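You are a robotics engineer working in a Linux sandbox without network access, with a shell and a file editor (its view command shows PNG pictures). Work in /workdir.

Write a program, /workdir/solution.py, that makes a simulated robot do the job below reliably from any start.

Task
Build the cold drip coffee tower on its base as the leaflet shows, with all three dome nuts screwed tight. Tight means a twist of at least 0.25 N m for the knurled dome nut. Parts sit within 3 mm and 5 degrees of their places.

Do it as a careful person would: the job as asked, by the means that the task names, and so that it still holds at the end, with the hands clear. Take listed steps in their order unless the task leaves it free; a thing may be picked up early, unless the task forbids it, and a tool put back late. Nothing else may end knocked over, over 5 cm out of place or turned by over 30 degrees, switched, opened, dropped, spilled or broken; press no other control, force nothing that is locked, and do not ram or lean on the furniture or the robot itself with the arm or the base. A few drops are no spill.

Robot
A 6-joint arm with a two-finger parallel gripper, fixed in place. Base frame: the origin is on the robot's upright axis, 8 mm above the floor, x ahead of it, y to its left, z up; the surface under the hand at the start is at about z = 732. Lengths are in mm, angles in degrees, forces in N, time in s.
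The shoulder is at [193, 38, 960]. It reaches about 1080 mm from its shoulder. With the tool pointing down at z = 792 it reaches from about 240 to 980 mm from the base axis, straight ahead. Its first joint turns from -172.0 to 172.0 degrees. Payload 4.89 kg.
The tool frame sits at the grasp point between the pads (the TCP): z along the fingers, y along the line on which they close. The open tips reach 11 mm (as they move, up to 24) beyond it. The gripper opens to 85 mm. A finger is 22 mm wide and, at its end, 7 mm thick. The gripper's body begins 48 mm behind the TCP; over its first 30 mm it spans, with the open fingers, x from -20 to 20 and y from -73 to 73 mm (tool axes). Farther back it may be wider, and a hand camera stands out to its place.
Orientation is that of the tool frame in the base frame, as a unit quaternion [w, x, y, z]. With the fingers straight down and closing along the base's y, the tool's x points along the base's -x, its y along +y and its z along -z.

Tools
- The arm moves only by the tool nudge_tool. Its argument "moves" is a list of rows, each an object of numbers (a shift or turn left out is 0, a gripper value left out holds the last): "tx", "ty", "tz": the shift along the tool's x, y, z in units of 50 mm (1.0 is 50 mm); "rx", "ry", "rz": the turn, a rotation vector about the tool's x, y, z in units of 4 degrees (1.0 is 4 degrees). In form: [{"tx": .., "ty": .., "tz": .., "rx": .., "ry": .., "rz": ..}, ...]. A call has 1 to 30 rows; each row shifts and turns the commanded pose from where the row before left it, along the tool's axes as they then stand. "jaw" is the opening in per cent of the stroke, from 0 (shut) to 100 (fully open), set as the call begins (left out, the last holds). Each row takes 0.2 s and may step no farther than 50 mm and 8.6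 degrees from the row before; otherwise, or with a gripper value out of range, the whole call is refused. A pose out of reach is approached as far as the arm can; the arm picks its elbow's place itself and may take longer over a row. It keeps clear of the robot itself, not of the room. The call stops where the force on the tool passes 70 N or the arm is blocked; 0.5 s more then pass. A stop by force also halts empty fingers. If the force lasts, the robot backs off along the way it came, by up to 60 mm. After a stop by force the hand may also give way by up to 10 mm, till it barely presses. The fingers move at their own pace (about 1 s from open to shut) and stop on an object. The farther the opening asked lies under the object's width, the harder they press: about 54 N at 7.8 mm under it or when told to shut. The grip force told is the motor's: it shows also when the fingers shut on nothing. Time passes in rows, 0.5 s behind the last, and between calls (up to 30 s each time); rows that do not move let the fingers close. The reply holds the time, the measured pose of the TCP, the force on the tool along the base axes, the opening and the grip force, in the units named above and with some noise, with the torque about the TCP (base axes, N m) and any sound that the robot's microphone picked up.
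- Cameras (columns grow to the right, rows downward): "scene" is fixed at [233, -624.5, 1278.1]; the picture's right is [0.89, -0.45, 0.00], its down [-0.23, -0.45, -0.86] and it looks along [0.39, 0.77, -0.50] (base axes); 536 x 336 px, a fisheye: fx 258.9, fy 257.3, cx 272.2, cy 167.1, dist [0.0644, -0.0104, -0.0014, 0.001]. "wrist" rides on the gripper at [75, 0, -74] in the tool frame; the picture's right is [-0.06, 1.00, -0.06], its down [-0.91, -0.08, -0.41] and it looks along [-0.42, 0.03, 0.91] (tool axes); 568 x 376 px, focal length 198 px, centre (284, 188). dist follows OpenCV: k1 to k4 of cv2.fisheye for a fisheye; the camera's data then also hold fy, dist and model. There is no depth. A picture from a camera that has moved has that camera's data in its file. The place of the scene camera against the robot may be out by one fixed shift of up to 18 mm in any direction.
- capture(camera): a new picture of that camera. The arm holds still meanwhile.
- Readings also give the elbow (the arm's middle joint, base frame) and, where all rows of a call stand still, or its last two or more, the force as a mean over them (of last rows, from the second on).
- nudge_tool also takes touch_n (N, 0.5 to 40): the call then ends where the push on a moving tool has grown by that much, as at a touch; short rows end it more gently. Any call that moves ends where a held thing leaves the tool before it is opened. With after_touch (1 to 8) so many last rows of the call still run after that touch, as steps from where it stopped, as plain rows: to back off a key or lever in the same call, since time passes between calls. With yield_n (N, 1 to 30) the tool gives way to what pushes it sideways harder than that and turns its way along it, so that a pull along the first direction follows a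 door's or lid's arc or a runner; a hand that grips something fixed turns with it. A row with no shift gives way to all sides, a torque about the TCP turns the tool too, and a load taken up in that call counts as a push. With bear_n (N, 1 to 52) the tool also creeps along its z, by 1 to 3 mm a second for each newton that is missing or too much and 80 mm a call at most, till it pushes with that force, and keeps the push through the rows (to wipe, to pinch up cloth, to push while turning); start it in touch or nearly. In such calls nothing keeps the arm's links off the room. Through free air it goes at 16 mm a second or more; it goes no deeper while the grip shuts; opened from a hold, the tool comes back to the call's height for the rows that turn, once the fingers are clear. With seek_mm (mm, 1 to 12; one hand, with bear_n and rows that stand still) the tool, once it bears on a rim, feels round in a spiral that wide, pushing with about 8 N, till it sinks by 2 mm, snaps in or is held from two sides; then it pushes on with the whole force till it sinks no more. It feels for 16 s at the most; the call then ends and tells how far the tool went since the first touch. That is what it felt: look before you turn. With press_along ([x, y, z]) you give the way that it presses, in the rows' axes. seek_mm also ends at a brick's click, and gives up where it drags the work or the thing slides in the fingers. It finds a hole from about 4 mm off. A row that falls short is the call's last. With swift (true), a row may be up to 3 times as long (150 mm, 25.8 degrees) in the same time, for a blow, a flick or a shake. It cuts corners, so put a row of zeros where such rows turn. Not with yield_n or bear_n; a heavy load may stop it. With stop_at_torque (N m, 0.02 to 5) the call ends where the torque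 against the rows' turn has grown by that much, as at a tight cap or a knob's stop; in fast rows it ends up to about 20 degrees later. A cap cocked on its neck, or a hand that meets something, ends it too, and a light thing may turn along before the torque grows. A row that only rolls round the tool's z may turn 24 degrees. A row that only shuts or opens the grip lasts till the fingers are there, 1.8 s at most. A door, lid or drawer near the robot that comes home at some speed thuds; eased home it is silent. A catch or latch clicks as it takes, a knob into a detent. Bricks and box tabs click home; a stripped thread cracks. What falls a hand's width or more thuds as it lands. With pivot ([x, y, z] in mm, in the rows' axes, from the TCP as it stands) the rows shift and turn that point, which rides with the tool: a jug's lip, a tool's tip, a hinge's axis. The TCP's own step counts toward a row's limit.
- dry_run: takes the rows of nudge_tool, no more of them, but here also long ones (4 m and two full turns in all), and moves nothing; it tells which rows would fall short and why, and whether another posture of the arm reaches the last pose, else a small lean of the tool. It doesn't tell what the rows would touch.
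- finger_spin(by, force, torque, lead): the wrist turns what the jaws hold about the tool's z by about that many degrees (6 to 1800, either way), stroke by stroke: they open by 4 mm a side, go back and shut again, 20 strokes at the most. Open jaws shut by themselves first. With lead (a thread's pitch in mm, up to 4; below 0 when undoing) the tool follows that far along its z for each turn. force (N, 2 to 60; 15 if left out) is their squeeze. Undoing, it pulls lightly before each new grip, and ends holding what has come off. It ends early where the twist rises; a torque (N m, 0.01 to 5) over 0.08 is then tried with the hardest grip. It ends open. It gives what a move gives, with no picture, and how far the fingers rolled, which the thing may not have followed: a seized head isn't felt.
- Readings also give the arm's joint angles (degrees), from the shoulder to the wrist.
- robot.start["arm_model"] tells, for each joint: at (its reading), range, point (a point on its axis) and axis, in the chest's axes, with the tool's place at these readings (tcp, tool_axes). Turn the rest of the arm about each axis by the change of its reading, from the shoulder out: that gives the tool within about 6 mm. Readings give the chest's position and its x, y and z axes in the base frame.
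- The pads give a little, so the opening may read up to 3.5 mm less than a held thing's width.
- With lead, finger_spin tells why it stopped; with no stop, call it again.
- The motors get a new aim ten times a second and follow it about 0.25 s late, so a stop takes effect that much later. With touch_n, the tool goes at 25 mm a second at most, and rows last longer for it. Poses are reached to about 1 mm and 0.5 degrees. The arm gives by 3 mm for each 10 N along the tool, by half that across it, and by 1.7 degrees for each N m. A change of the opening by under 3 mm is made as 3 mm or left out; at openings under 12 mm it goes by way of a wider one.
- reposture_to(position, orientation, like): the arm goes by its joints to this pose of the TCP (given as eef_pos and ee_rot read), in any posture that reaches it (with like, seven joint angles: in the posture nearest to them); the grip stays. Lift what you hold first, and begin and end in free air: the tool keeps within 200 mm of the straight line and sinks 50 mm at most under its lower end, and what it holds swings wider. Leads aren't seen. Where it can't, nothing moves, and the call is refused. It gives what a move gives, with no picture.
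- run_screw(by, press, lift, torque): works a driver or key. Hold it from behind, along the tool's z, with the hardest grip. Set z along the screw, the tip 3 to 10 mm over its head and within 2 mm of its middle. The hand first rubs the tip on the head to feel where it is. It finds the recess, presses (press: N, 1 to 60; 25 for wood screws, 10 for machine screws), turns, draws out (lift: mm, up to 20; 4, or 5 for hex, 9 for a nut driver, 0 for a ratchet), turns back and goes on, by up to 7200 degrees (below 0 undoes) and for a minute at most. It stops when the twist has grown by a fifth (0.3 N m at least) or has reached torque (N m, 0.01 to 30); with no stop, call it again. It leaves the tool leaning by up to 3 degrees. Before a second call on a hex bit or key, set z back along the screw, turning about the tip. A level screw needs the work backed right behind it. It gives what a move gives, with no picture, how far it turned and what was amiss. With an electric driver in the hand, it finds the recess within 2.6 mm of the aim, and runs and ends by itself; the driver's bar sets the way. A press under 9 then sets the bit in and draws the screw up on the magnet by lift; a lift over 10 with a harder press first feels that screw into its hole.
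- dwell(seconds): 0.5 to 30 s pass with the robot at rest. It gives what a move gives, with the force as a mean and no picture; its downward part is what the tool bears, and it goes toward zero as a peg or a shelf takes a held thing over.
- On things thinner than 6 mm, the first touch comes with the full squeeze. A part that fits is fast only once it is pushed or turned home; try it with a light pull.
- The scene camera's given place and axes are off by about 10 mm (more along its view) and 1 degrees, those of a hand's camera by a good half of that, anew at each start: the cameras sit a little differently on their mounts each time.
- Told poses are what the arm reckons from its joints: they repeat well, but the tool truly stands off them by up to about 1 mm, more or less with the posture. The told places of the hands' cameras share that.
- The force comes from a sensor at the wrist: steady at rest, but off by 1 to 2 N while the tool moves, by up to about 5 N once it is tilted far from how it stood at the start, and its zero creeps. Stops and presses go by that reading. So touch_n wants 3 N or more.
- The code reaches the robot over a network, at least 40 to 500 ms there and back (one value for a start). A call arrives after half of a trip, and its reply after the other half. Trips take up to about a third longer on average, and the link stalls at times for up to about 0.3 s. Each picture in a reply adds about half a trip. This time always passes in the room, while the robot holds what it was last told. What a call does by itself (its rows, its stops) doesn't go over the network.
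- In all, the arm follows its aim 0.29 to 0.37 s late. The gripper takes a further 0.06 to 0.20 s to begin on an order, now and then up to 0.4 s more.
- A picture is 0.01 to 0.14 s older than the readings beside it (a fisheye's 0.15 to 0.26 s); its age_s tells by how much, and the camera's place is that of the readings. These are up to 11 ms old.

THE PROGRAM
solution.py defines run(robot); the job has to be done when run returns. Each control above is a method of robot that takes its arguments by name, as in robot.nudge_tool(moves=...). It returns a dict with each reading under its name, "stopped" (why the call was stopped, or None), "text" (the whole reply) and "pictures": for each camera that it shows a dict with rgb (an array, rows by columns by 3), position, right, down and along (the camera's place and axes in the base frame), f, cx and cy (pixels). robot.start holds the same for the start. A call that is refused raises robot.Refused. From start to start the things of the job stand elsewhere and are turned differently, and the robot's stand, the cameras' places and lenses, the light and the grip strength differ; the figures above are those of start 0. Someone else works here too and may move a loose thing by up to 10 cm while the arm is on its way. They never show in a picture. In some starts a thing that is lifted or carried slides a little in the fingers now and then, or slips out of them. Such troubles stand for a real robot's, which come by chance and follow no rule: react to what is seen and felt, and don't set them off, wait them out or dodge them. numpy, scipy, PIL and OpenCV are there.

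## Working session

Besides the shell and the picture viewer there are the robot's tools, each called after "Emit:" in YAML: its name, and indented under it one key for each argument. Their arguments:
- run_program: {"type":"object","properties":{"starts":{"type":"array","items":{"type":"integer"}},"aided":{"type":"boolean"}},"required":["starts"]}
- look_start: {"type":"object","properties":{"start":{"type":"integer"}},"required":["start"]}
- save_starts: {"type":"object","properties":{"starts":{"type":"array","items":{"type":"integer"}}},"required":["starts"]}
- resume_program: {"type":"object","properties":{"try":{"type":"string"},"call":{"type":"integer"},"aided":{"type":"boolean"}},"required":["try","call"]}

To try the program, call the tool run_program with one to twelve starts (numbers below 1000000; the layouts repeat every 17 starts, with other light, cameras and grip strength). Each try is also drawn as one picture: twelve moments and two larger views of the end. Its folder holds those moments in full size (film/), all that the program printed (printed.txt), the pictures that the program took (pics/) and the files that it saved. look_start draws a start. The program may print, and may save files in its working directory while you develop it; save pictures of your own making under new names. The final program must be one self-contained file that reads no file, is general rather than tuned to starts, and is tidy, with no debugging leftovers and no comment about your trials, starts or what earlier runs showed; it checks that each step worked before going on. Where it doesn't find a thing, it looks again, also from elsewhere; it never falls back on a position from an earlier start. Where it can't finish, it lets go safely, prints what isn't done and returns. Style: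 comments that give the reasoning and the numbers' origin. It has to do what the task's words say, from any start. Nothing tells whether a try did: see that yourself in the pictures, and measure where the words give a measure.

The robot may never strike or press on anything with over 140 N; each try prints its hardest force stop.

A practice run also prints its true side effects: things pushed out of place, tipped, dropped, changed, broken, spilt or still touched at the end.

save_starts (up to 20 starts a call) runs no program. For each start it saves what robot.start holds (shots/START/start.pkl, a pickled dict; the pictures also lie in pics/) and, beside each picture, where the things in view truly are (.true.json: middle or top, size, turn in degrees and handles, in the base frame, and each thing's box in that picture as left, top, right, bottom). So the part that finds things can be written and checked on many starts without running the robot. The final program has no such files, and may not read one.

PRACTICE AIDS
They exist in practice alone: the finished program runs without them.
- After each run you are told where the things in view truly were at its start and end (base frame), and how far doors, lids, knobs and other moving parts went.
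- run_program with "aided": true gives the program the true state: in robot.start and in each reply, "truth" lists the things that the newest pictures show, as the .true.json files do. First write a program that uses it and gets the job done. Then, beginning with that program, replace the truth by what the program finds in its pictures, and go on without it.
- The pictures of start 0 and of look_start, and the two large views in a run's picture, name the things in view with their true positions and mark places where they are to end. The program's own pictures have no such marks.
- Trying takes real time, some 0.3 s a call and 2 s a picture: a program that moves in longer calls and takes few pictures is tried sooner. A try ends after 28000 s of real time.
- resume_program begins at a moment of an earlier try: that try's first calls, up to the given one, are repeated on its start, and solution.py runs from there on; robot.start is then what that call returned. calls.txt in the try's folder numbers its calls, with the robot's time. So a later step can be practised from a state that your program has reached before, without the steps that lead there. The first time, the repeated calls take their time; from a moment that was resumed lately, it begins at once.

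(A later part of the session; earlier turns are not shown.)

```bash
cd /workdir && cat src/b_vision.py
```

```text
# --------------------------------------------------------------------------
# The hand's outline. The fingers are four-bar links, 57 mm long from a pivot
# 12.7 mm off the middle and 80 mm behind the TCP, which gives the data sheet's
# tips: 11 mm beyond the TCP when open, 24 mm when shut.
# --------------------------------------------------------------------------

def tip_reach(opening):
    return 11 + 0.96 * (np.sqrt(57.15 ** 2 - (opening / 2 - 5.1) ** 2) - 43.2)


def hand_bars(opening):
    """The hand as bars in the tool frame: (end, end, half thickness, half width in x)."""
    tip, half = tip_reach(opening), opening / 2
    joint = (half + 7.6, tip - 47.5)
    elbow = (joint[0] + 17.5, joint[1] - 7)
    crank = (np.interp(opening, [0, 21, 51, 85], [58, 61, 64, 64]), -67 - 0.27 * opening)
    sides = [((half + 3.5, tip), (half + 3.5, tip - 38), 3.5, 11),
             ((half + 9, tip - 6), (half + 9, tip - 44), 4.5, 8),
             ((joint[0], joint[1] + 6), (12.7, -85), 6, 19.5),
             (joint, (elbow[0] + 4, elbow[1]), 6, 13.5),
             (elbow, (crank[0], crank[1] - 6), 6, 13.5),
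             ((12, -50), (12, -110), 14, 20), ((32, -70), (32, -110), 12, 20)]
    return [(np.array([0, side * a[0], a[1]]), np.array([0, side * b[0], b[1]]), thick, wide)
            for side in (-1, 1) for a, b, thick, wide in sides]


def bar_points(a, b, thick, wide, spacing):
    """Points on a bar's faces."""
    across = unit(np.cross(b - a, [1.0, 0, 0]))
    spans = (np.linalg.norm(b - a), 2 * thick, 2 * wide)
    grid = np.stack(np.meshgrid(*[np.linspace(-1, 1, 2 + int(s / spacing)) for s in spans]), -1)
    grid = grid[np.abs(grid).max(-1) == 1]
    return (a + b) / 2 + grid @ np.array([(b - a) / 2, thick * across, [wide, 0, 0]])


@functools.cache
def hand_points(opening):
    """The whole hand, with the camera on +x, the box on -x and the wrist behind."""
    blocks = [((88, 0, -88), (88, 0, -125), 18, 22), ((52, 0, -108), (52, 0, -135), 10, 15),
              ((-46, 0, -88), (-46, 0, -128), 18, 11)]
    bars = hand_bars(opening) + [(np.array(a, float), np.array(b, float), t, w)
                                 for a, b, t, w in blocks]
    wrist = [39 * level(np.arange(0, 360, 10.0)) - z * UP for z in range(108, 200, 15)]
    return np.vstack([bar_points(*bar, 6) for bar in bars] + wrist)


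# --------------------------------------------------------------------------
# Pictures
# --------------------------------------------------------------------------

class Mount:
    """How the wrist camera truly sits: a shift and a turn in its told axes."""

    def __init__(self):
        self.error = np.zeros(6)
        self.known = False


class View:
    """One wrist picture with the tool's pose and opening at that moment."""

    def __init__(self, picture, mount, tcp, tool, opening):
        self.rgb, self.f, self.mount = picture["rgb"], picture["f"], mount
        self.tcp, self.tool, self.opening = tcp, tool, opening
        # cx, cy count from the picture's corner; pixel indices from its first pixel's middle.
        self.centre = np.array([picture["cx"], picture["cy"]]) - 0.5
        axes = np.array([picture[k] for k in ("right", "down", "along")], float).T
        self.told_axes = Rotation.from_matrix(axes).as_matrix()
        self.told_eye = np.array(picture["position"], float)
        # Colour slopes relative to the local brightness, in units of the picture's own
        # grain, so that neither the light nor the camera's noise sets a threshold.
        smooth = cv2.GaussianBlur(self.rgb.astype(np.float32), (0, 0), 0.6)
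        light = np.sqrt(cv2.GaussianBlur(smooth.mean(2), (0, 0), 4) + 15)[..., None]
        self.dx, self.dy = cv2.Scharr(smooth, -1, 1, 0) / light, cv2.Scharr(smooth, -1, 0, 1) / light
        grain = np.percentile(np.sqrt((self.dx ** 2 + self.dy ** 2).sum(2)), 50)
        self.dx /= grain
        self.dy /= grain
        self.apply_mount()

    def apply_mount(self):
        self.eye = self.told_eye + self.told_axes @ self.mount.error[:3]
        self.axes = self.told_axes @ turn(self.mount.error[3:])
        self.level = None
        covered = np.zeros(self.rgb.shape[:2], np.uint8)
        for bar in hand_bars(self.opening):
            corners = self.pixels(self.tcp + bar_points(*bar, 1e3) @ self.tool.T)
            cv2.fillConvexPoly(covered, cv2.convexHull(corners.round().astype(np.int32)), 1)
        margin = 7 if self.mount.known else 31
        self.free = cv2.dilate(covered, np.ones((margin, margin), np.uint8)) == 0
        self.free[:3] = self.free[-3:] = self.free[:, :3] = self.free[:, -3:] = False

    def pixels(self, points):
        local = (points - self.eye) @ self.axes
        return self.centre + self.f * local[..., :2] / np.maximum(local[..., 2:], 5.0)

    def shows(self, pixels):
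        """Whether pixels lie in the picture and off the fingers."""
        at = np.clip(pixels.round(), 0, np.array(self.free.shape[::-1]) - 1).astype(int)
        return self.free[at[..., 1], at[..., 0]]

    def slopes(self, pixels, normals):
        """Strength of the colour slope across and along lines, for rows of pixels."""
        at = pixels.astype(np.float32)
        dx, dy = (cv2.remap(d, at, None, cv2.INTER_LINEAR) for d in (self.dx, self.dy))
        nx, ny = normals[..., :1].astype(np.float32), normals[..., 1:].astype(np.float32)
        across, along = dx * nx + dy * ny, dx * ny - dy * nx
        return (np.sqrt(np.einsum("...i,...i", across, across)),
                np.sqrt(np.einsum("...i,...i", along, along)))

    def level_edges(self):
        """Per pixel: the edge there, taken as level, by the cosine and sine of twice its
        bearing (times its worth), and whether the pixel shows the room at all."""
        if self.level is None:
            xx, yy, xy = ((a * b).sum(2) for a, b in
                          ((self.dx, self.dx), (self.dy, self.dy), (self.dx, self.dy)))
            angle, power = 0.5 * np.arctan2(2 * xy, xx - yy), np.hypot(2 * xy, xx - yy)
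            v, u = np.indices(angle.shape)
            nx, ny = np.cos(angle), np.sin(angle)
            nz = -(nx * (u - self.centre[0]) + ny * (v - self.centre[1])) / self.f
            normal = np.dstack([nx, ny, nz]) @ self.axes.T
            twice = 2 * np.arctan2(normal[..., 1], normal[..., 0])
            worth = power / (power + 5) * self.free
            self.level = np.dstack([worth * np.cos(twice), worth * np.sin(twice),
                                    self.free]).astype(np.float32)
        return self.level

    def edges_of(self, body, others=()):
        """The body's visible edge points, and their normals in the picture."""
        points, tangents = body.shape.outline(body.inward(self.eye))
        points, tangents = body.outward(points), tangents @ body.axes.T
        pixels = self.pixels(points)
        seen = self.shows(pixels)
        for other in others:
            seen &= ~hidden(other.inward(points), other.inward(self.eye), other.shape.bulk)
        run = unit(self.pixels(points + 0.1 * tangents) - pixels)
        return points[seen], (run[:, ::-1] * [1, -1])[seen], seen.mean()


def edge_worth(across, along):
    """0 to 1: how surely there is an edge in the expected direction. It saturates early,
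    so that the faint rims of glass count nearly as much as those of dark wood."""
    clean = np.maximum(across - 1.5 * along, 0) ** 2
    return clean / (clean + 3.0)


def match(body, views, shifts=np.zeros((1, 3)), others=()):
    """Share of the body's edges that the views show, for each shift of the body."""
    total, count = np.zeros(len(shifts)), 0.0
    for view in views:
        points, normals, share = view.edges_of(body, others)
        if len(points) < 25:
            continue
        step = 1 + len(points) * len(shifts) // 60000
        points, normals = points[::step], normals[::step]
        weight = share / np.sum((view.eye - body.middle) ** 2)
        worth = edge_worth(*view.slopes(view.pixels(points + shifts[:, None]), normals))
        total += weight * worth.mean(1)
        count += weight
    return total / count if count else total


def slide(body, views, span, step, others=(), ways=np.eye(3)[:2]):
    """The body at its best match on a grid of shifts in a plane, and that match."""
    ticks = np.arange(-span, span + step / 2, step)
    shifts = np.stack(np.meshgrid(ticks, ticks), -1).reshape(-1, 2) @ ways
    scores = match(body, views, shifts, others)
    return body.moved(shifts[scores.argmax()]), scores.max()


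def fit(body, views, doubt, others=(), frame=np.eye(3), about=None, widths=(2, 1.5, 1, 1)):
    """Draws the body's edges onto the nearest edges of the views.

    doubt holds how far off the body may be: three shifts and three turns (about
    a point, in the axes of frame) and the scale; a zero pins that freedom.
    widths are the search widths in pixels, round by round.
    """
    doubt = np.array(doubt, float)
    free = np.flatnonzero(doubt)
    change = np.zeros(7)

    def changed(x):
        return body.moved(frame @ x[:3], frame @ x[3:6], x[6], about)

    for width in widths:
        now = changed(change)
        nudged = [changed(change + 1e-3 * np.eye(7)[k]) for k in free]
        offsets = np.arange(-2 * width - 0.5, 2 * width + 0.6, 0.5)
        rates, gaps, worths = [], [], []
        for view in views:
            points, normals, _ = view.edges_of(now, others)
            if len(points) < 10:
                continue
            pixels, rows = view.pixels(points), np.arange(len(points))
            across, along = view.slopes(pixels[:, None] + offsets[:, None] * normals[:, None],
                                        normals[:, None])
            across = cv2.GaussianBlur(across, (3, 1), 0)
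            before, here, after = across[:, :-2], across[:, 1:-1], across[:, 2:]
            worth = edge_worth(here, along[:, 1:-1]) * ((here >= before) & (here > after))
            best = (worth * np.exp(-0.5 * (offsets[1:-1] / width) ** 2)).argmax(1)
            a, b, c = before[rows, best], here[rows, best], after[rows, best]
            gaps.append(offsets[1:-1][best] + 0.25 * (c - a) / np.maximum(2 * b - a - c, 1e-6))
            worths.append(worth[rows, best])
            local = now.inward(points)
            rates.append(np.stack([((view.pixels(n.outward(local)) - pixels) * normals).sum(1)
                                   for n in nudged], 1) / 1e-3)
        if not gaps:
            break
        rate, gap, worth = np.vstack(rates), np.concatenate(gaps), np.concatenate(worths)
        step = np.zeros(len(free))
        for _ in range(6):
            weight = worth / (1 + ((gap - rate @ step) / (0.4 * width)) ** 2)
            step = np.linalg.solve(rate.T @ (rate * weight[:, None]) + np.diag(doubt[free] ** -2),
                                   rate.T @ (weight * gap) - change[free] / doubt[free] ** 2)
        change[free] += step
    return changed(change)


def feature_tracks(views):
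    """Spots that show in three views or more: (view, track, direction in the camera)."""
    sift = cv2.SIFT_create(contrastThreshold=0.015, enable_precise_upscale=True)
    spots = []
    for view in views:
        keys, looks = sift.detectAndCompute(cv2.cvtColor(view.rgb, cv2.COLOR_RGB2GRAY),
                                            view.free.astype(np.uint8))
        small = [i for i, key in enumerate(keys) if key.size < 8]  # large blobs have no sharp place
        flat = (np.array([keys[i].pt for i in small]).reshape(-1, 2) - view.centre) / view.f
        spots.append((np.c_[flat, np.ones(len(flat))], looks[small] if small else None))
    parent = {}

    def root(spot):
        while parent.setdefault(spot, spot) != spot:
            spot = parent[spot]
        return spot

    for i, j in itertools.combinations(range(len(views)), 2):
        if min(len(spots[i][0]), len(spots[j][0])) < 8:
            continue
        pairs = [a for a, b in cv2.BFMatcher().knnMatch(spots[i][1], spots[j][1], 2)
                 if a.distance < 0.7 * b.distance]
        for pair in pairs if len(pairs) >= 8 else ():
            a, b = spots[i][0][pair.queryIdx], spots[j][0][pair.trainIdx]
            normal = unit(np.cross(views[i].axes @ a, views[j].axes @ b))
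            # Rays to one spot miss each other by no more than twice the mount's error.
            if abs(normal @ (views[j].eye - views[i].eye)) < (2 if views[i].mount.known else 22):
                parent[root((i, *a))] = root((j, *b))
    tracks = {}
    for spot in list(parent):
        tracks.setdefault(root(spot), []).append(spot)
    sound = [t for t in tracks.values() if 3 <= len(t) == len({spot[0] for spot in t})]
    rows = np.array([(k, *spot) for k, track in enumerate(sound) for spot in track]).reshape(-1, 5)
    return rows[:, 1].astype(int), rows[:, 0].astype(int), rows[:, 2:]


def room_spots(views, calibrate=False):
    """The well-seen spots in the room. To calibrate, the mount's error is adjusted till the
    rays to each spot meet; that needs views with large turns and tilts between them."""
    mount = views[0].mount
    seen_in, track, direction = feature_tracks(views)
    if len(track) < 60:
        return np.zeros((0, 3))
    told_axes = np.array([v.told_axes for v in views])[seen_in]
    told_eyes = np.array([v.told_eye for v in views])[seen_in]

    def triangulate(error):
        axes, eyes = told_axes @ turn(error[3:]), told_eyes + told_axes @ error[:3]
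        rays = unit(np.einsum("nij,nj->ni", axes, direction))
        weight = np.ones(len(rays))
        for _ in range(2):
            off_ray = (np.eye(3) - rays[:, :, None] * rays[:, None]) * weight[:, None, None]
            a, b = np.zeros((track.max() + 1, 3, 3)), np.zeros((track.max() + 1, 3, 1))
            np.add.at(a, track, off_ray)
            np.add.at(b, track, off_ray @ eyes[..., None])
            spots = np.linalg.solve(a + 1e-12 * np.eye(3), b)[track, :, 0]
            local = np.einsum("nji,nj->ni", axes, spots - eyes)
            weight = (300 / np.maximum(np.linalg.norm(local, axis=1), 50)) ** 2
        return spots, views[0].f * (local[:, :2] / np.maximum(local[:, 2:], 20) - direction[:, :2])

    good = np.ones(len(track), bool)
    for limit in (3, 1.5, 1) if mount.known else (9, 3, 1.5):
        if calibrate:
            mount.error = least_squares(lambda e: triangulate(e)[1][good].ravel(), mount.error,
                                        loss="cauchy", f_scale=limit / 3, max_nfev=12).x
        spots, misses = triangulate(mount.error)
        worst = np.zeros(track.max() + 1)
        np.maximum.at(worst, track, np.linalg.norm(misses, axis=1))
        good = worst[track] < limit
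        if good.sum() < 30:
            return np.zeros((0, 3))
    mount.known = True
    for view in views:
        view.apply_mount()
    return np.unique(spots[good & (np.bincount(track)[track] > 3)], axis=0)


class Chart:
    """A level grid over the bench, on which the edges of all views are laid together."""

    def __init__(self, views, centre, span, step):
        self.views, self.step = views, step
        self.corner = np.array(centre[:2]) - span
        self.size = int(2 * span / step) + 1
        self.fields = {}

    def laid(self, view, image, z, how=cv2.INTER_LINEAR):
        lens = np.array([[view.f, 0, view.centre[0]], [0, view.f, view.centre[1]], [0, 0, 1]])
        grid = np.c_[self.step * np.eye(3)[:, :2], np.r_[self.corner, z] - view.eye]
        return cv2.warpPerspective(image, lens @ view.axes.T @ grid, (self.size, self.size),
                                   flags=how | cv2.WARP_INVERSE_MAP)

    def field(self, z):
        """Edges at one height, as the cosine and sine of twice their direction. Edges that
        truly lie at this height add up over the views; all others blur out."""
        if z not in self.fields:
            total = np.zeros((3, self.size, self.size), np.float32)
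            ticks = np.arange(self.size, dtype=np.float32) * self.step
            for view in self.views:
                x, y, h = (np.r_[self.corner, z] - view.eye).astype(np.float32)
                nearness = h * h / ((ticks + x) ** 2 + (ticks[:, None] + y) ** 2 + h * h) ** 2
                total += self.laid(view, view.level_edges(), z).transpose(2, 0, 1) * nearness
            self.fields[z] = total[:2] / (total[2] + 0.1 * total[2].max())
        return self.fields[z]

    def rings(self, rims):
        """For each grid point, how well level circles (x, y, r, z) about it show."""
        score, length = 0, 0
        for z in np.unique(rims[:, 3]):
            here = rims[rims[:, 3] == z]
            half = int((np.hypot(here[:, 0], here[:, 1]) + here[:, 2]).max() / self.step) + 3
            gy, gx = np.mgrid[-half:half + 1, -half:half + 1] * self.step
            kernel = 0
            for x, y, r, _ in here:
                out = gx - x + 1j * (gy - y)
                band = np.exp(-((np.abs(out) - r) / self.step) ** 2)
                kernel, length = kernel + band * np.exp(2j * np.angle(out)), length + band.sum()
            for part, plane in zip((kernel.real, kernel.imag), self.field(z)):
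                score = score + cv2.filter2D(plane, -1, part.astype(np.float32),
                                             borderType=cv2.BORDER_CONSTANT)
        return score / length

    def peaks(self, score, count, spacing):
        window = np.ones((2 * int(spacing / self.step) + 1,) * 2, np.uint8)
        at = np.argwhere((score == cv2.dilate(score, window)) & (score > 0))
        at = at[np.argsort(-score[tuple(at.T)])[:count]]
        return self.corner + self.step * at[:, ::-1]
```

```bash
cd /workdir && cat src/c_arm.py
```

```text
# --------------------------------------------------------------------------
# The arm
# --------------------------------------------------------------------------

class Setback(Exception):
    """A step did not work out; the job looks again and tries anew."""


def hand(heading, tilt=0.0):
    """Tool axes with the camera looking towards heading and the fingers leaning that way."""
    return turn(heading * UP) @ turn([0, -tilt, 0]) @ np.diag([-1.0, 1, -1])


def heading_of(tool):
    return bearing_of(np.cross(tool[:, 1], UP) - tool[:, 0])


def gap(points, radii, posts):
    """Least distance from balls to upright posts (x, y, radius, top), told up to 40 mm."""
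    reach = np.max(radii) + 40
    low, high = points.min(0) - reach, points.max(0) + reach
    posts = posts[(posts[:, :2] + posts[:, 2:3] > low[:2]).all(1)
                  & (posts[:, :2] - posts[:, 2:3] < high[:2]).all(1) & (posts[:, 3] > low[2])]
    least = 40.0
    for x, y, radius, top in posts:
        out = np.sqrt((points[:, 0] - x) ** 2 + (points[:, 1] - y) ** 2) - radius
        over = points[:, 2] - top
        distance = np.where((out > 0) & (over > 0), np.sqrt(out ** 2 + over ** 2),
                            np.maximum(out, over))
        least = min(least, (distance - radii).min())
    return least


class Arm:
    """Moves the tool between poses (TCP, axes) in the base frame and keeps its readings."""

    STROKE = 85.1
    LINK_RADIUS = 50  # the forearm and the wrist's housings measure 40, but have corners

    def __init__(self, robot):
        self.robot, self.mount = robot, Mount()
        self.read(robot.start)
        self.aim = self.pose
        model = robot.start["arm_model"]
        points, axes = np.array(model["point"]), np.array(model["axis"])
        self.shoulder = points[0] + robot.start["chest position"]
        self.sideways = (points[6] - points[0]) @ axes[1]
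        self.upper, self.fore = (np.linalg.norm(np.cross(points[b] - points[a], axes[1]))
                                 for a, b in ((1, 3), (3, 4)))
        self.wrist = abs((points[6] - points[5]) @ axes[5])
        self.hand = (model["tcp"] - points[5]) @ axes[6]
        self.roll_limit = model["range"][6][1]

    def read(self, reply):
        w, x, y, z = reply["ee_rot"]
        self.tcp, self.tool = np.array(reply["eef_pos"]), Rotation.from_quat([x, y, z, w]).as_matrix()
        self.opening, self.reply = reply["opening"], reply
        return reply

    @property
    def pose(self):
        return self.tcp, self.tool

    def bearing(self, place):
        return bearing_of(place - self.shoulder)

    def joints(self, tcp, tool):
        """The bearing of the arm's plane, and the wrist's three corners from the hand back."""
        last = tcp - self.hand * tool[:, 2]
        plane = self.bearing(last) - np.degrees(
            np.arcsin(min(1, self.sideways / apart(last, self.shoulder))))
        left = level(plane + 90)
        middle = last - self.wrist * unit(np.cross(tool[:, 2], left))
        return plane, last, middle, middle - self.sideways * left

    def spare(self, tcp, tool):
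        """How much farther the elbow could stretch at a pose."""
        return self.upper + self.fore - np.linalg.norm(self.joints(tcp, tool)[3] - self.shoulder)

    def roll(self, tcp, tool):
        """The hand's heading against the arm's plane, which the last joint has to make."""
        return wrap(heading_of(tool) - self.joints(tcp, tool)[0])

    def reaches(self, tcp, tool, spare=6):
        return self.spare(tcp, tool) >= spare and abs(self.roll(tcp, tool)) < self.roll_limit - 12

    def drawn_in(self, tcp, tool, spare=6):
        """The pose, taken towards the robot as far as is needed to reach it."""
        inward = -level(self.bearing(tcp))
        for _ in range(20):
            short = spare - self.spare(tcp, tool)
            if short <= 0:
                break
            tcp = tcp + inward * (short + 0.1)
        return tcp, tool

    def links(self, tcp, tool):
        """Points along the wrist and the forearm, which ends 67 mm past the wrist's first axis."""
        plane, last, middle, first = self.joints(tcp, tool)
        span = min(np.linalg.norm(first - self.shoulder), self.upper + self.fore)
        out, left = unit(first - self.shoulder), level(plane + 90)
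        along = (span ** 2 + self.upper ** 2 - self.fore ** 2) / (2 * span)
        elbow = (self.shoulder + along * out
                 + np.sqrt(max(self.upper ** 2 - along ** 2, 0)) * np.cross(out, left))
        pieces = [(elbow, first + 30 * unit(first - elbow), 20), (first - 20 * left, middle, 9),
                  (middle, last, 6), (last - 20 * tool[:, 2], last + 50 * tool[:, 2], 5)]
        return np.vstack([np.linspace(a, b, n) for a, b, n in pieces])

    def between(self, start, end, shares):
        """Poses on the direct way, which bends round the robot. The hand turns the way round
        that its last joint allows."""
        (p0, r0), (p1, r1) = start, end
        h0, sweep = heading_of(r0), wrap(self.bearing(p1) - self.bearing(p0)) * UP
        p0, p1 = p0 - self.shoulder, turn(-sweep) @ (p1 - self.shoulder)
        swing = (self.roll(*end) - self.roll(*start)
                 + wrap(self.joints(*end)[0] - self.joints(*start)[0]))
        lean0, lean1 = turn(-h0 * UP) @ r0, turn(-(h0 + swing) * UP) @ r1
        change = turn_vector(lean0.T @ lean1)
        return [(self.shoulder + turn(s * sweep) @ (p0 + s * (p1 - p0)),
                 turn((h0 + s * swing) * UP) @ lean0 @ turn(s * change)) for s in shares]

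    def line(self, start, end, step=36.0):
        """One pose for each row of a direct move, with short rows to start and to stop."""
        poses = self.between(start, end, np.linspace(0, 1, 5))
        angle = sum(np.linalg.norm(turn_vector(a[1].T @ b[1])) for a, b in zip(poses, poses[1:]))
        need = max(np.linalg.norm(end[0] - start[0]) / step, angle / 7.5)
        paces = [0.35] + [1] * int(np.ceil(max(need - 0.7, 0))) + [0.35]
        return self.between(start, end, np.cumsum(paces) / sum(paces))

    def follow(self, poses, opening=None, loaded=False, **options):
        """Sets the jaws, runs through poses, a row each, and rests; returns why it stopped, if so."""
        poses = [self.aim] * (1 if opening is None else 2) + list(poses)
        poses.append(poses[-1])
        if opening is not None:
            options["jaw"] = float(np.clip(100 * opening / self.STROKE, 0, 100))
        for first in range(0, len(poses) - 1, 30):
            batch, rows = poses[first:first + 31], []
            for (tcp, tool), (next_tcp, next_tool) in zip(batch, batch[1:]):
                step = np.r_[(next_tcp - tcp) @ tool / 50, turn_vector(tool.T @ next_tool) / 4]
                rows.append(dict(zip(("tx", "ty", "tz", "rx", "ry", "rz"), step.round(6).tolist())))
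            reply = self.read(self.robot.nudge_tool(moves=rows, **options))
            if reply["stopped"] or not loaded and np.linalg.norm(self.tcp - batch[-1][0]) > 15:
                self.aim = self.pose
                return reply["stopped"] or "the arm fell short"
        # Rows count from the commanded pose, which is not told. The joints stick by half a
        # millimetre either way, so it is taken to lie between what was asked and what is read,
        # unless a load bends the arm.
        self.aim = self.between(poses[-1], self.pose, [0 if loaded else 0.5])[0]
        return None

    def go(self, pose, step=30.0, **options):
        return self.follow(self.line(self.aim, pose, step), **options)

    def settle(self, tcp, tool):
        """Repeats a move till it ends within the 1 mm and 0.5 degrees by which moves scatter."""
        for _ in range(4):
            if (np.linalg.norm(tcp - self.tcp) < 0.7
                    and np.linalg.norm(turn_vector(tool.T @ self.tool)) < 0.4):
                break
            self.go((tcp, tool))

    def feel(self, pose, step, force=5.0):
        """Goes straight to a pose in rows of that length; tells what stopped it, if anything."""
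        count = 1 + int(np.linalg.norm(pose[0] - self.tcp) / step)
        return self.follow(self.between(self.aim, pose, np.arange(1, count + 1) / count), touch_n=force)

    def jaws(self, opening):
        self.follow([], opening)

    @property
    def side(self):
        """The hand's heading, counted from the bearing at which it stands."""
        return wrap(heading_of(self.aim[1]) - self.bearing(self.tcp))

    def twirl(self, tcp, side, pace, **options):
        """Rolls the upright hand to that side, by pace a row, while it goes to tcp."""
        count = int(np.ceil(abs(side - self.side) / pace)) or 1
        places = np.linspace(self.aim[0], tcp, count + 1)[1:]
        headings = self.bearing(self.tcp) + np.linspace(self.side, side, count + 1)[1:]
        return self.follow(zip(places, map(hand, headings)), swift=pace > 8, **options)

    def look(self):
        picture = self.robot.capture(camera="wrist")["pictures"]["wrist"]
        return View(picture, self.mount, self.tcp, self.tool, self.opening)
```

```bash
cd /workdir && cat src/d_job.py
```

```text
# --------------------------------------------------------------------------
# Telling the parts from the neighbouring kits' look-alikes
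# --------------------------------------------------------------------------

# Bounds on logarithms of: brightness against the bench; red/green and green/blue
# against the grey base plate; and the spread of the brightness round the part.
WALNUT = [(-1.3, -0.15), (0.1, 0.5), (0.05, 0.6), (0, 0.2)]
BRASS = [(-0.9, 0.5), (0.02, 0.4), (0.28, 3), (0, 0.3)]
DOMED_BRASS = [(-1.8, -0.3), (0.1, 0.5), (0.55, 3), (0.17, 1)]
PALE = [(-0.45, 0.9), (-0.07, 0.06), (-0.1, 0.2), (0, 0.22)]
CLEAR = [(-0.35, 0.12), (-0.08, 0.06), (0, 0.28), (0, 0.13)]
# The circle (r, z) on each part where its material shows from above.
MATERIALS = {FLASK: (12, 30, CLEAR), SHELF: (29, 12, WALNUT), CYLINDER: (24.5, 38, BRASS),
             FILTER: (11, 6, PALE), SPREADER: (17, 9, PALE), PILLAR: (8, 60, WALNUT),
             NUT: (7, 19, DOMED_BRASS), VESSEL: (16, 17, BRASS), LID: (19, 11.3, WALNUT)}


def tones(body, views, r, z):
    """Log colours round a circle on a body: views by points by channels."""
    found = []
    for view in views:
        pixels = view.pixels(body.outward(r * level(np.arange(0, 360, 20.0)) + z * UP))
        if view.shows(pixels).all():
            found.append(cv2.remap(view.rgb, pixels[None].astype(np.float32), None,
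                                   cv2.INTER_LINEAR)[0])
    return np.log(np.array(found, float) + 8)


def plainly_seen(body, views, others):
    """Whether close views show a body. Two thirds of a part's edges show as a rule, a third
    for glass and the filter's steel stem, and a tenth to a fifth where there is no part."""
    return match(body, views, others=others)[0] > {FLASK: 0.2, VESSEL: 0.2, FILTER: 0.27}.get(body.shape, 0.4)


def best_views(views, place, count):
    showing = [v for v in views if v.shows(v.pixels(place))]
    return sorted(showing, key=lambda v: np.linalg.norm(v.eye - place))[:count]


# --------------------------------------------------------------------------
# Grips and seats
# --------------------------------------------------------------------------

# Where the pads take each part, the better way first: its width there, how low they may reach
# and where that band ends. They reach as low as the tower allows, as parts may slide.
# The shelf's ring is 13.4 mm thick, but the flat inner pad meets the hollow with its edges,
# which makes 16.3 mm; the shelf's second band is an eye.
BANDS = {FLASK: [(56, 22, 40), (37, 55, 66)], SHELF: [(16.3, 1.5, 12), (24, 1.5, 12)],
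         CYLINDER: [(44, 40, 56)], FILTER: [(7, 56, 72)], SPREADER: [(47, 2, 18)],
         PILLAR: [(22, 28, 60)], NUT: [(24.4, 2, 15)], VESSEL: [(58, 42, 75)],
         LID: [(18, 13, 28)]}

# Heights over the bench for each step of the leaflet: where the part's foot first meets the
# tower, and where it comes to rest.
SEATS = [(20, 14), (ROD_TOP, 105.7), (117.7, 84), (140, 87), (160, 134),
         *[(ROD_TOP, 117.7)] * 3, (ROD_TOP, 177.7), *[(ROD_TOP, 189.7)] * 3, (189.7, 175.7),
         (250.7, 244.4)]
PITCH = 1.25  # the rods are M8
ROD_END = (8, 192, ROD_TOP)  # the band on a rod that stands out of the upper shelf
TIGHT = 0.38  # N m: well over the 0.25 asked for, and about what the loose base withstands


class Grip:
    """A hold on a standing part: the tool's pose, and the width between the pads."""

    def __init__(self, body, band, heading, tilt, spot=(0, 0, 0)):
        self.width, lowest, highest = np.array(band) * body.scale
        self.heading, self.tilt, self.tool = heading, tilt, hand(heading, tilt)
        # A leaning pad, 22 mm wide, reaches lowest with one corner. The middle of its level
        # chord, a little higher up, goes on the spot, so that shutting does not shift the part.
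        slope, height = np.tan(np.radians(abs(tilt) + 1e-6)), min(highest - lowest, 11)
        ahead = min(height / slope, 22 * np.hypot(1, slope) - height * slope)
        way = -1 if tilt < 0 else 1
        corner = body.outward(spot) + lowest * UP - way * level(heading) * (ahead - height * slope) / 2
        self.tcp = corner - 11 * way * self.tool[:, 0] - tip_reach(self.width) * self.tool[:, 2]

    @property
    def pose(self):
        return self.tcp, self.tool


def carried(body, start, end):
    """Where a held body is after the tool has gone from one pose to another."""
    rotation = end[1] @ start[1].T
    return Body(body.shape, end[0] + rotation @ (body.place - start[0]), rotation @ body.axes,
                body.scale)


def carried_pose(pose, old, new):
    """A pose that goes along with a body."""
    rotation = new.axes @ old.axes.T
    return new.place + rotation @ (pose[0] - old.place), rotation @ pose[1]


def setting_pose(body, pose, goal, heading):
    """The tool's pose that stands a body, now held at pose, at goal, near that heading."""
    swing = np.cross(body.axes[:, 2], UP)
    rotation = turn(unit(swing) * body.lean)
    spin = wrap(heading - heading_of(rotation @ pose[1]))
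    if not body.shape.round:
        spin += wrap(bearing_of(goal.axes[:, 0]) - bearing_of(rotation @ body.axes[:, 0]) - spin, 120)
    rotation = turn(spin * UP) @ rotation
    return goal.place + rotation @ (pose[0] - body.place), rotation @ pose[1]


def raised(pose, height):
    return pose[0] + height * UP, pose[1]


def lowest_point(pose, opening):
    return pose[0][2] + (hand_points(round(opening)) @ pose[1][2]).min()


# --------------------------------------------------------------------------
# The job
# --------------------------------------------------------------------------

class Job:
    BENCH = 740  # the task gives 732, and the robot's stand differs by about 1 cm

    def __init__(self, robot):
        self.arm = Arm(robot)
        self.base = self.rods = None
        self.built, self.loose = [], []
        self.strangers = np.zeros((0, 4))  # posts over whatever else stands on the bench
        self.held = None  # the body in the fingers, and the tool's pose at which it is so
        self.vacated = None  # where that body stood
        self.bench_tone = self.grey_tone = None

    # ---- keeping clear ----

    def posts(self, but=None):
        bodies = [b for b in [self.base] + self.built + self.loose if b is not None and b is not but]
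        return np.vstack([self.strangers] + [b.posts() for b in bodies])

    def clearance(self, pose, opening, posts):
        """Room round the hand; that round the arm counts less, as no force stop guards it."""
        tcp, tool = pose
        return min(gap(tcp + hand_points(round(opening)) @ tool.T, 0, posts),
                   0.7 * gap(self.arm.links(tcp, tool), Arm.LINK_RADIUS, posts))

    def in_hand(self, pose=None):
        return carried(*self.held, pose or self.arm.pose)

    def route(self, start, end, opening):
        """Rows from pose to pose: direct if that is short and clear, else up, over and down."""
        arm, posts = self.arm, self.posts()

        def room(pose):
            least = self.clearance(pose, opening, posts)
            if self.held:
                least = min(least, gap(self.in_hand(pose).outward(self.held[0].shape.points), 0, posts))
            return least

        enough = min(20, room(start) - 1, room(end) - 1)
        spare = min(6, arm.spare(*start), arm.spare(*end))
        ways = [[]] if apart(start[0], end[0]) < 60 else []
        top = max(start[0][2], end[0][2])
        for aside, rise in itertools.product((0, 90, -90), (0, 50, 110, 180, 250)):
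            ways.append([(np.r_[p[:2], top + rise] + aside * level(arm.bearing(p) + 90) * (p[2] < top), r)
                         for p, r in (start, end)])
            if aside:
                ways[-1] = [raised(start, 30)] + ways[-1] + [raised(end, 30)]
        best = (-np.inf, None)
        for way in ways:
            corners, rows = [start] + way + [end], []
            for a, b in zip(corners, corners[1:]):
                if np.linalg.norm(a[0] - b[0]) > 0.01 or not way or not np.allclose(a[1], b[1]):
                    rows += [arm.drawn_in(*pose, spare) for pose in arm.line(a, b, 30)]
            least = np.inf
            for before, pose in zip([start] + rows, rows):
                # Away from its ends, where it runs fast, a way has to leave more room.
                far = min(np.linalg.norm(pose[0] - start[0]), np.linalg.norm(pose[0] - end[0])) > 110
                halfway = arm.between(before, pose, [0.5])[0]
                least = min(least, min(room(pose), room(halfway)) - (20 if far else enough))
                if least < best[0]:
                    break
            if least >= 0:
                return rows
            if least > best[0]:
                best = (least, rows)
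        if best[0] < 3 - max(enough, 8):
            raise Setback("no clear way")
        return best[1]

    def travel(self, pose):
        stopped = self.arm.follow(self.route(self.arm.aim, pose, self.arm.opening))
        if stopped:
            raise Setback("stopped on the way: " + stopped)

    # ---- finding things ----

    def over_bench(self, bearing, distance, height, twist=0):
        """A picture from high enough to pass over the tower and the leaflets (260 mm)."""
        place = self.arm.shoulder + distance * level(bearing)
        self.travel(self.arm.drawn_in(np.r_[place[:2], self.BENCH + height], hand(bearing + twist)))
        return self.arm.look()

    def spot_base(self, views):
        """Where the base's plate and ring show best, each view on its own, and how well."""
        total = 0
        for view in views:
            chart = Chart([view], self.arm.shoulder, 1200, 4.0)
            score = np.max([chart.rings(np.array([[0, 0, 80 * k, self.BENCH + 10]]))
                            + 0.5 * chart.rings(np.array([[0, 0, 31 * k, self.BENCH + 18]]))
                            for k in (0.9, 0.95, 1, 1.05, 1.1)], 0)
            # Before calibration the views disagree by about 10 mm.
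            spread = cv2.dilate(np.maximum(score, 0) ** 2, np.ones((5, 5)))
            total = total + cv2.GaussianBlur(spread, (0, 0), 1.5)
        return np.r_[chart.peaks(total, 1, 60)[0], self.BENCH], total.max()

    def bench_views(self, centre):
        """Two rows of pictures over the kit. The twists move the fingers' blind spots about."""
        height = 300 if len(self.built) < 13 else 350
        return [self.over_bench(self.arm.bearing(centre) + side, distance, height, twist)
                for side, distance, twist in ((-32, 500, 0), (-16, 500, 25), (0, 500, -25),
                                              (16, 500, 25), (32, 500, 0), (30, 780, -20),
                                              (15, 780, 20), (-15, 780, -20), (-30, 780, 20))]

    def base_views(self, centre):
        """Pictures from all round the base: large turns and tilts show the mount's error."""
        views = []
        for side, tilt in ((-130, 0), (-70, 0), (-50, 30), (0, 30), (50, 30), (0, 0), (70, 0), (130, 0)):
            heading = self.arm.bearing(centre) + side
            tcp = centre + 290 * UP - 3 * tilt * level(heading)
            self.travel(self.arm.drawn_in(tcp, hand(heading, tilt)))
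            views.append(self.arm.look())
        return views

    def measure_base(self, views, centre):
        chart, trials = Chart(views, centre, 115, 1.5), []
        for z, k in itertools.product(self.BENCH + np.arange(-32, 33, 4), np.arange(0.86, 1.15, 0.02)):
            score = chart.rings(np.array([[0, 0, 80 * k, z + 8], [0, 0, 29 * k, z + 20],
                                          [0, 0, 33 * k, z + 20]]))
            trials.append((score.max(), k, *chart.peaks(score, 1, 10)[0], z))
        _, scale, *place = max(trials)
        base = max((Body(BASE, place, turn(a * UP), scale) for a in range(0, 120, 2)),
                   key=lambda b: match(b, views)[0])
        return fit(base, views, (5, 5, 5, 0, 0, 5, 0.05), widths=(4, 3, 2, 2, 1.5, 1, 1))

    def find_base(self):
        """Searches the bench for the base and calibrates the camera; returns the views."""
        views = []
        for bearings in ((25, -5, -35, -65), (-95, -50, -20, 10, 55, 85)):
            views += [self.over_bench(bearing, 620, 390) for bearing in bearings]
            centre, score = self.spot_base(views)
            if score < 0.6:  # the base scores 1 to 2, other round things under 0.5
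                continue
            views += self.bench_views(centre) + self.base_views(centre)
            if min(len(room_spots(views, calibrate=True)) for _ in range(2)) < 20:
                continue
            base = self.measure_base(views[-8:], centre)
            if match(base, views[-8:])[0] > 0.5:
                # The farthest rod first, so that the camera never hangs over a finished one.
                self.rods = np.array(sorted(ROD_CIRCLE * SPOKES, reverse=True,
                                            key=lambda rod: apart(base.outward(rod), self.arm.shoulder)))
                self.base = base
                self.bench_tone = np.median(tones(base, views, 100, 0), (0, 1))
                self.grey_tone = np.median(tones(base, views, 48, 12), (0, 1))
                return views
        raise Setback("the base is not to be seen")

    def survey(self):
        """Finds the base, the loose parts and whatever else stands about."""
        if self.base is None:
            views = self.find_base()
        else:
            views = self.bench_views(self.base.place)
            if not self.recheck_base(best_views(views, self.base.middle, 4), 200):
                views += self.base_views(self.base.place)
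                if not self.recheck_base(views[-8:], 200):
                    raise Setback("the base is no longer to be seen")
        self.find_parts(views)
        self.find_strangers(views)

    def merit(self, body, views):
        """How well the body's edges match, less what speaks against its material."""
        r, z, bounds = MATERIALS[body.shape]
        merit, seen = match(body, views)[0], tones(body, views, r, z)
        if len(seen):
            tone = np.median(seen, (0, 1))
            red, green, blue = tone - self.grey_tone
            looks = np.array([(tone - self.bench_tone).mean(), red - green, green - blue,
                              np.median(seen.mean(2).std(1))])
            merit -= np.abs(looks - np.clip(looks, *np.transpose(bounds))) @ [0.5, 2, 1, 2]
        return merit

    def find_parts(self, views):
        """Lists the standing parts that are still to be built in."""
        bench, scale = self.base.place[2], self.base.scale
        chart, wanted = Chart(views, self.base.place, 560, 2.0), LEAFLET_ORDER[len(self.built):]
        self.loose = []
        # The plainest parts claim their places first, the faint glass last.
        for shape in (SHELF, PILLAR, LID, FILTER, SPREADER, CYLINDER, NUT, VESSEL, FLASK):
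            if shape not in wanted:
                continue
            rims = scale * shape.rims[(shape.rims[:, 3] > 2) & (shape.rims[:, 2] > 4)
                                      & ~shape.rims[:, :2].any(1)]
            rims[:, 3] = bench + 3 * np.round(rims[:, 3] / 3)  # so that shapes share their fields
            found = []
            for x, y in chart.peaks(chart.rings(rims), 16, 12):
                body = Body(shape, (x, y, bench), np.eye(3), scale)
                near = best_views(views, body.middle, 8)
                if len(near) < 2:
                    continue
                if not shape.round:
                    body = max((body.moved(by=a * UP) for a in range(0, 120, 2)),
                               key=lambda b: match(b, near[:3])[0])
                body = slide(body, near, 2, 1)[0]
                # A kit lies round its own base; the neighbours' parts begin some 350 mm off.
                remote = max(apart(body.place, self.base.place) - 350, 0) / 1000
                found.append((self.merit(body, near) - remote, body))
            missing = wanted.count(shape)
            for merit, body in sorted(found, key=lambda f: -f[0]):
                taken = any(apart(body.place, b.place) < min(b.shape.radius, 36) + 8
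                            for b in self.loose) or apart(body.place, self.base.place) < 80 * scale
                if missing and not taken and merit > (0.18 if shape in (FLASK, VESSEL) else 0.42):
                    self.loose.append(body)
                    missing -= 1

    def find_strangers(self, views):
        """Posts over all spots that stand above the bench and belong to no part of the kit."""
        spots = room_spots(views)
        spots = spots[(spots[:, 2] > self.base.place[2] + 10) & (spots[:, 2] < self.base.place[2] + 265)]
        for body in [self.base] + self.loose:
            spots = spots[np.hypot(*(spots - body.place).T[:2]) > body.shape.radius * body.scale + 25]
        cells = {tuple(spot[:2] // 25): spot for spot in spots[np.argsort(spots[:, 2])]}
        self.strangers = np.array([(x, y, 10, z) for x, y, z in cells.values()]).reshape(-1, 4)

    def built_on(self, base):
        return [carried(b, (self.base.place, self.base.axes), (base.place, base.axes))
                for b in self.built]

    def recheck_base(self, views, span=0):
        """Follows the base, which stands loose, to where these views show it, if they do, up to
        span away. This also takes out the arm's own error in the posture that it works in."""
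        held = [self.in_hand()] if self.held else []

        def showing(base):
            tower = [base] + self.built_on(base) + held
            return np.mean([match(b, views, others=[o for o in tower if o is not b])[0]
                            for b in tower[:len(tower) - len(held)] if not b.shape.round])

        starts = [self.base]
        if span:
            chart, k = Chart(views, self.base.place, span + 90, 1.5), self.base.scale
            plate = chart.rings(np.array([[0, 0, 80 * k, self.base.place[2] + z * k] for z in (0, 10.5)]))
            for place in chart.peaks(plate, 2, 8):
                shift = np.r_[place - self.base.place[:2], 0]
                starts.append(max((self.base.moved(shift, a * UP) for a in range(-60, 60, 2)), key=showing))
        fits = [fit(start, views, (2, 2, 0.7, 0.1, 0.1, 1, 0), self.built_on(start) + held,
                    about=start.outward(150 * UP), widths=(3, 2, 1.5, 1, 1)) for start in starts]
        base = max(fits, key=showing)
        if showing(base) < 0.38:
            return False
        self.base, self.built = base, self.built_on(base)
        return True

    # ---- planning ----

    def rods_without(self, shape):
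        """The places, in the base's frame, of the rods that bear no such part yet."""
        return self.rods[LEAFLET_ORDER[:len(self.built)].count(shape):]

    def goal(self):
        """The next part at its place on the tower, and how far above that it meets the tower."""
        step = len(self.built)
        shape, (entry, seat) = LEAFLET_ORDER[step], SEATS[step]
        place = self.base.outward(seat * UP)
        if shape in (PILLAR, NUT):
            place = self.base.outward(self.rods_without(shape)[0] + seat * UP)
        elif shape not in (FLASK, SHELF):
            bearer = {CYLINDER: 1, FILTER: 2, SPREADER: 2, VESSEL: 8, LID: 12}[shape]
            place[:2] = self.built[bearer].place[:2]
        axes = turn(bearing_of(self.base.axes[:, 0]) * UP)
        return Body(shape, place, axes, self.base.scale), (entry - seat) * self.base.scale

    def grips(self, body, way, tilt):
        band = BANDS[body.shape][way]
        if body.shape.round:
            return [Grip(body, band, self.arm.bearing(body.place) + side, tilt)
                    for side in range(-165, 166, 5)]
        spokes = [(bearing_of(body.axes @ spoke), spoke) for spoke in SPOKES]
        if way:
            return [Grip(body, band, bearing + skew, tilt, ROD_CIRCLE * spoke)
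                    for bearing, spoke in spokes for skew in (-15, 0, 15, 165, 180, 195)]
        return [Grip(body, band, bearing + skew + side, tilt, -27.9 * turn(skew * UP) @ spoke)
                for bearing, spoke in spokes for side in (-90, 90) for skew in (-15, 0, 15)]

    def grip_cost(self, pose, opening, lift, posts):
        """Smaller for a pose with more room and less twist; infinite if it can't be had."""
        spare = min(self.arm.spare(*pose), self.arm.spare(*raised(pose, lift)))
        if not self.arm.reaches(*pose, 2) or spare < 2:
            return np.inf
        lowest = lowest_point(pose, opening)  # what stays under that is not in the way
        room = self.clearance(pose, opening, posts[posts[:, 3] > lowest - 0.2])
        if room < 1.5 or lowest < self.base.place[2]:
            return np.inf
        return 60 / min(room, 15) + 45 / min(spare, 20) + abs(self.arm.roll(*pose) - 8) / 60

    def plan(self, body, goal, lift):
        """The best grip that serves both to take the body and to stand it at goal:
        (cost, grip, heading at the goal). A negative tilt has the camera on the upper side."""
        posts, best = self.posts(but=body), (np.inf, None, None)
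        headings = bearing_of(goal.axes[:, 0]) + np.arange(0, 360, 10 if body.shape.round else 120)
        tilts = (0, 2, 4, 6, 8, 11, 14, 18, 22, 26, 30, 35, 40, 45, -15, -22, -30, -38, -45)
        for way, tilt in itertools.product(range(len(BANDS[body.shape])), tilts):
            handicap = 8 * way + abs(tilt) / 5
            if handicap + 13 > best[0]:
                continue
            takes = [(self.grip_cost(g.pose, g.width + 16, 50, posts), g)
                     for g in self.grips(body, way, tilt)]
            takes = sorted((t for t in takes if t[0] < np.inf), key=lambda t: t[0])
            for (cost, grip), heading in itertools.product(takes[:1 if body.shape.round else 6], headings):
                pose = setting_pose(body, grip.pose, goal, heading)
                cost += self.grip_cost(pose, grip.width + 8, lift, posts) + handicap
                if cost < best[0]:
                    best = (cost, grip, heading_of(pose[1]))
        return best
```

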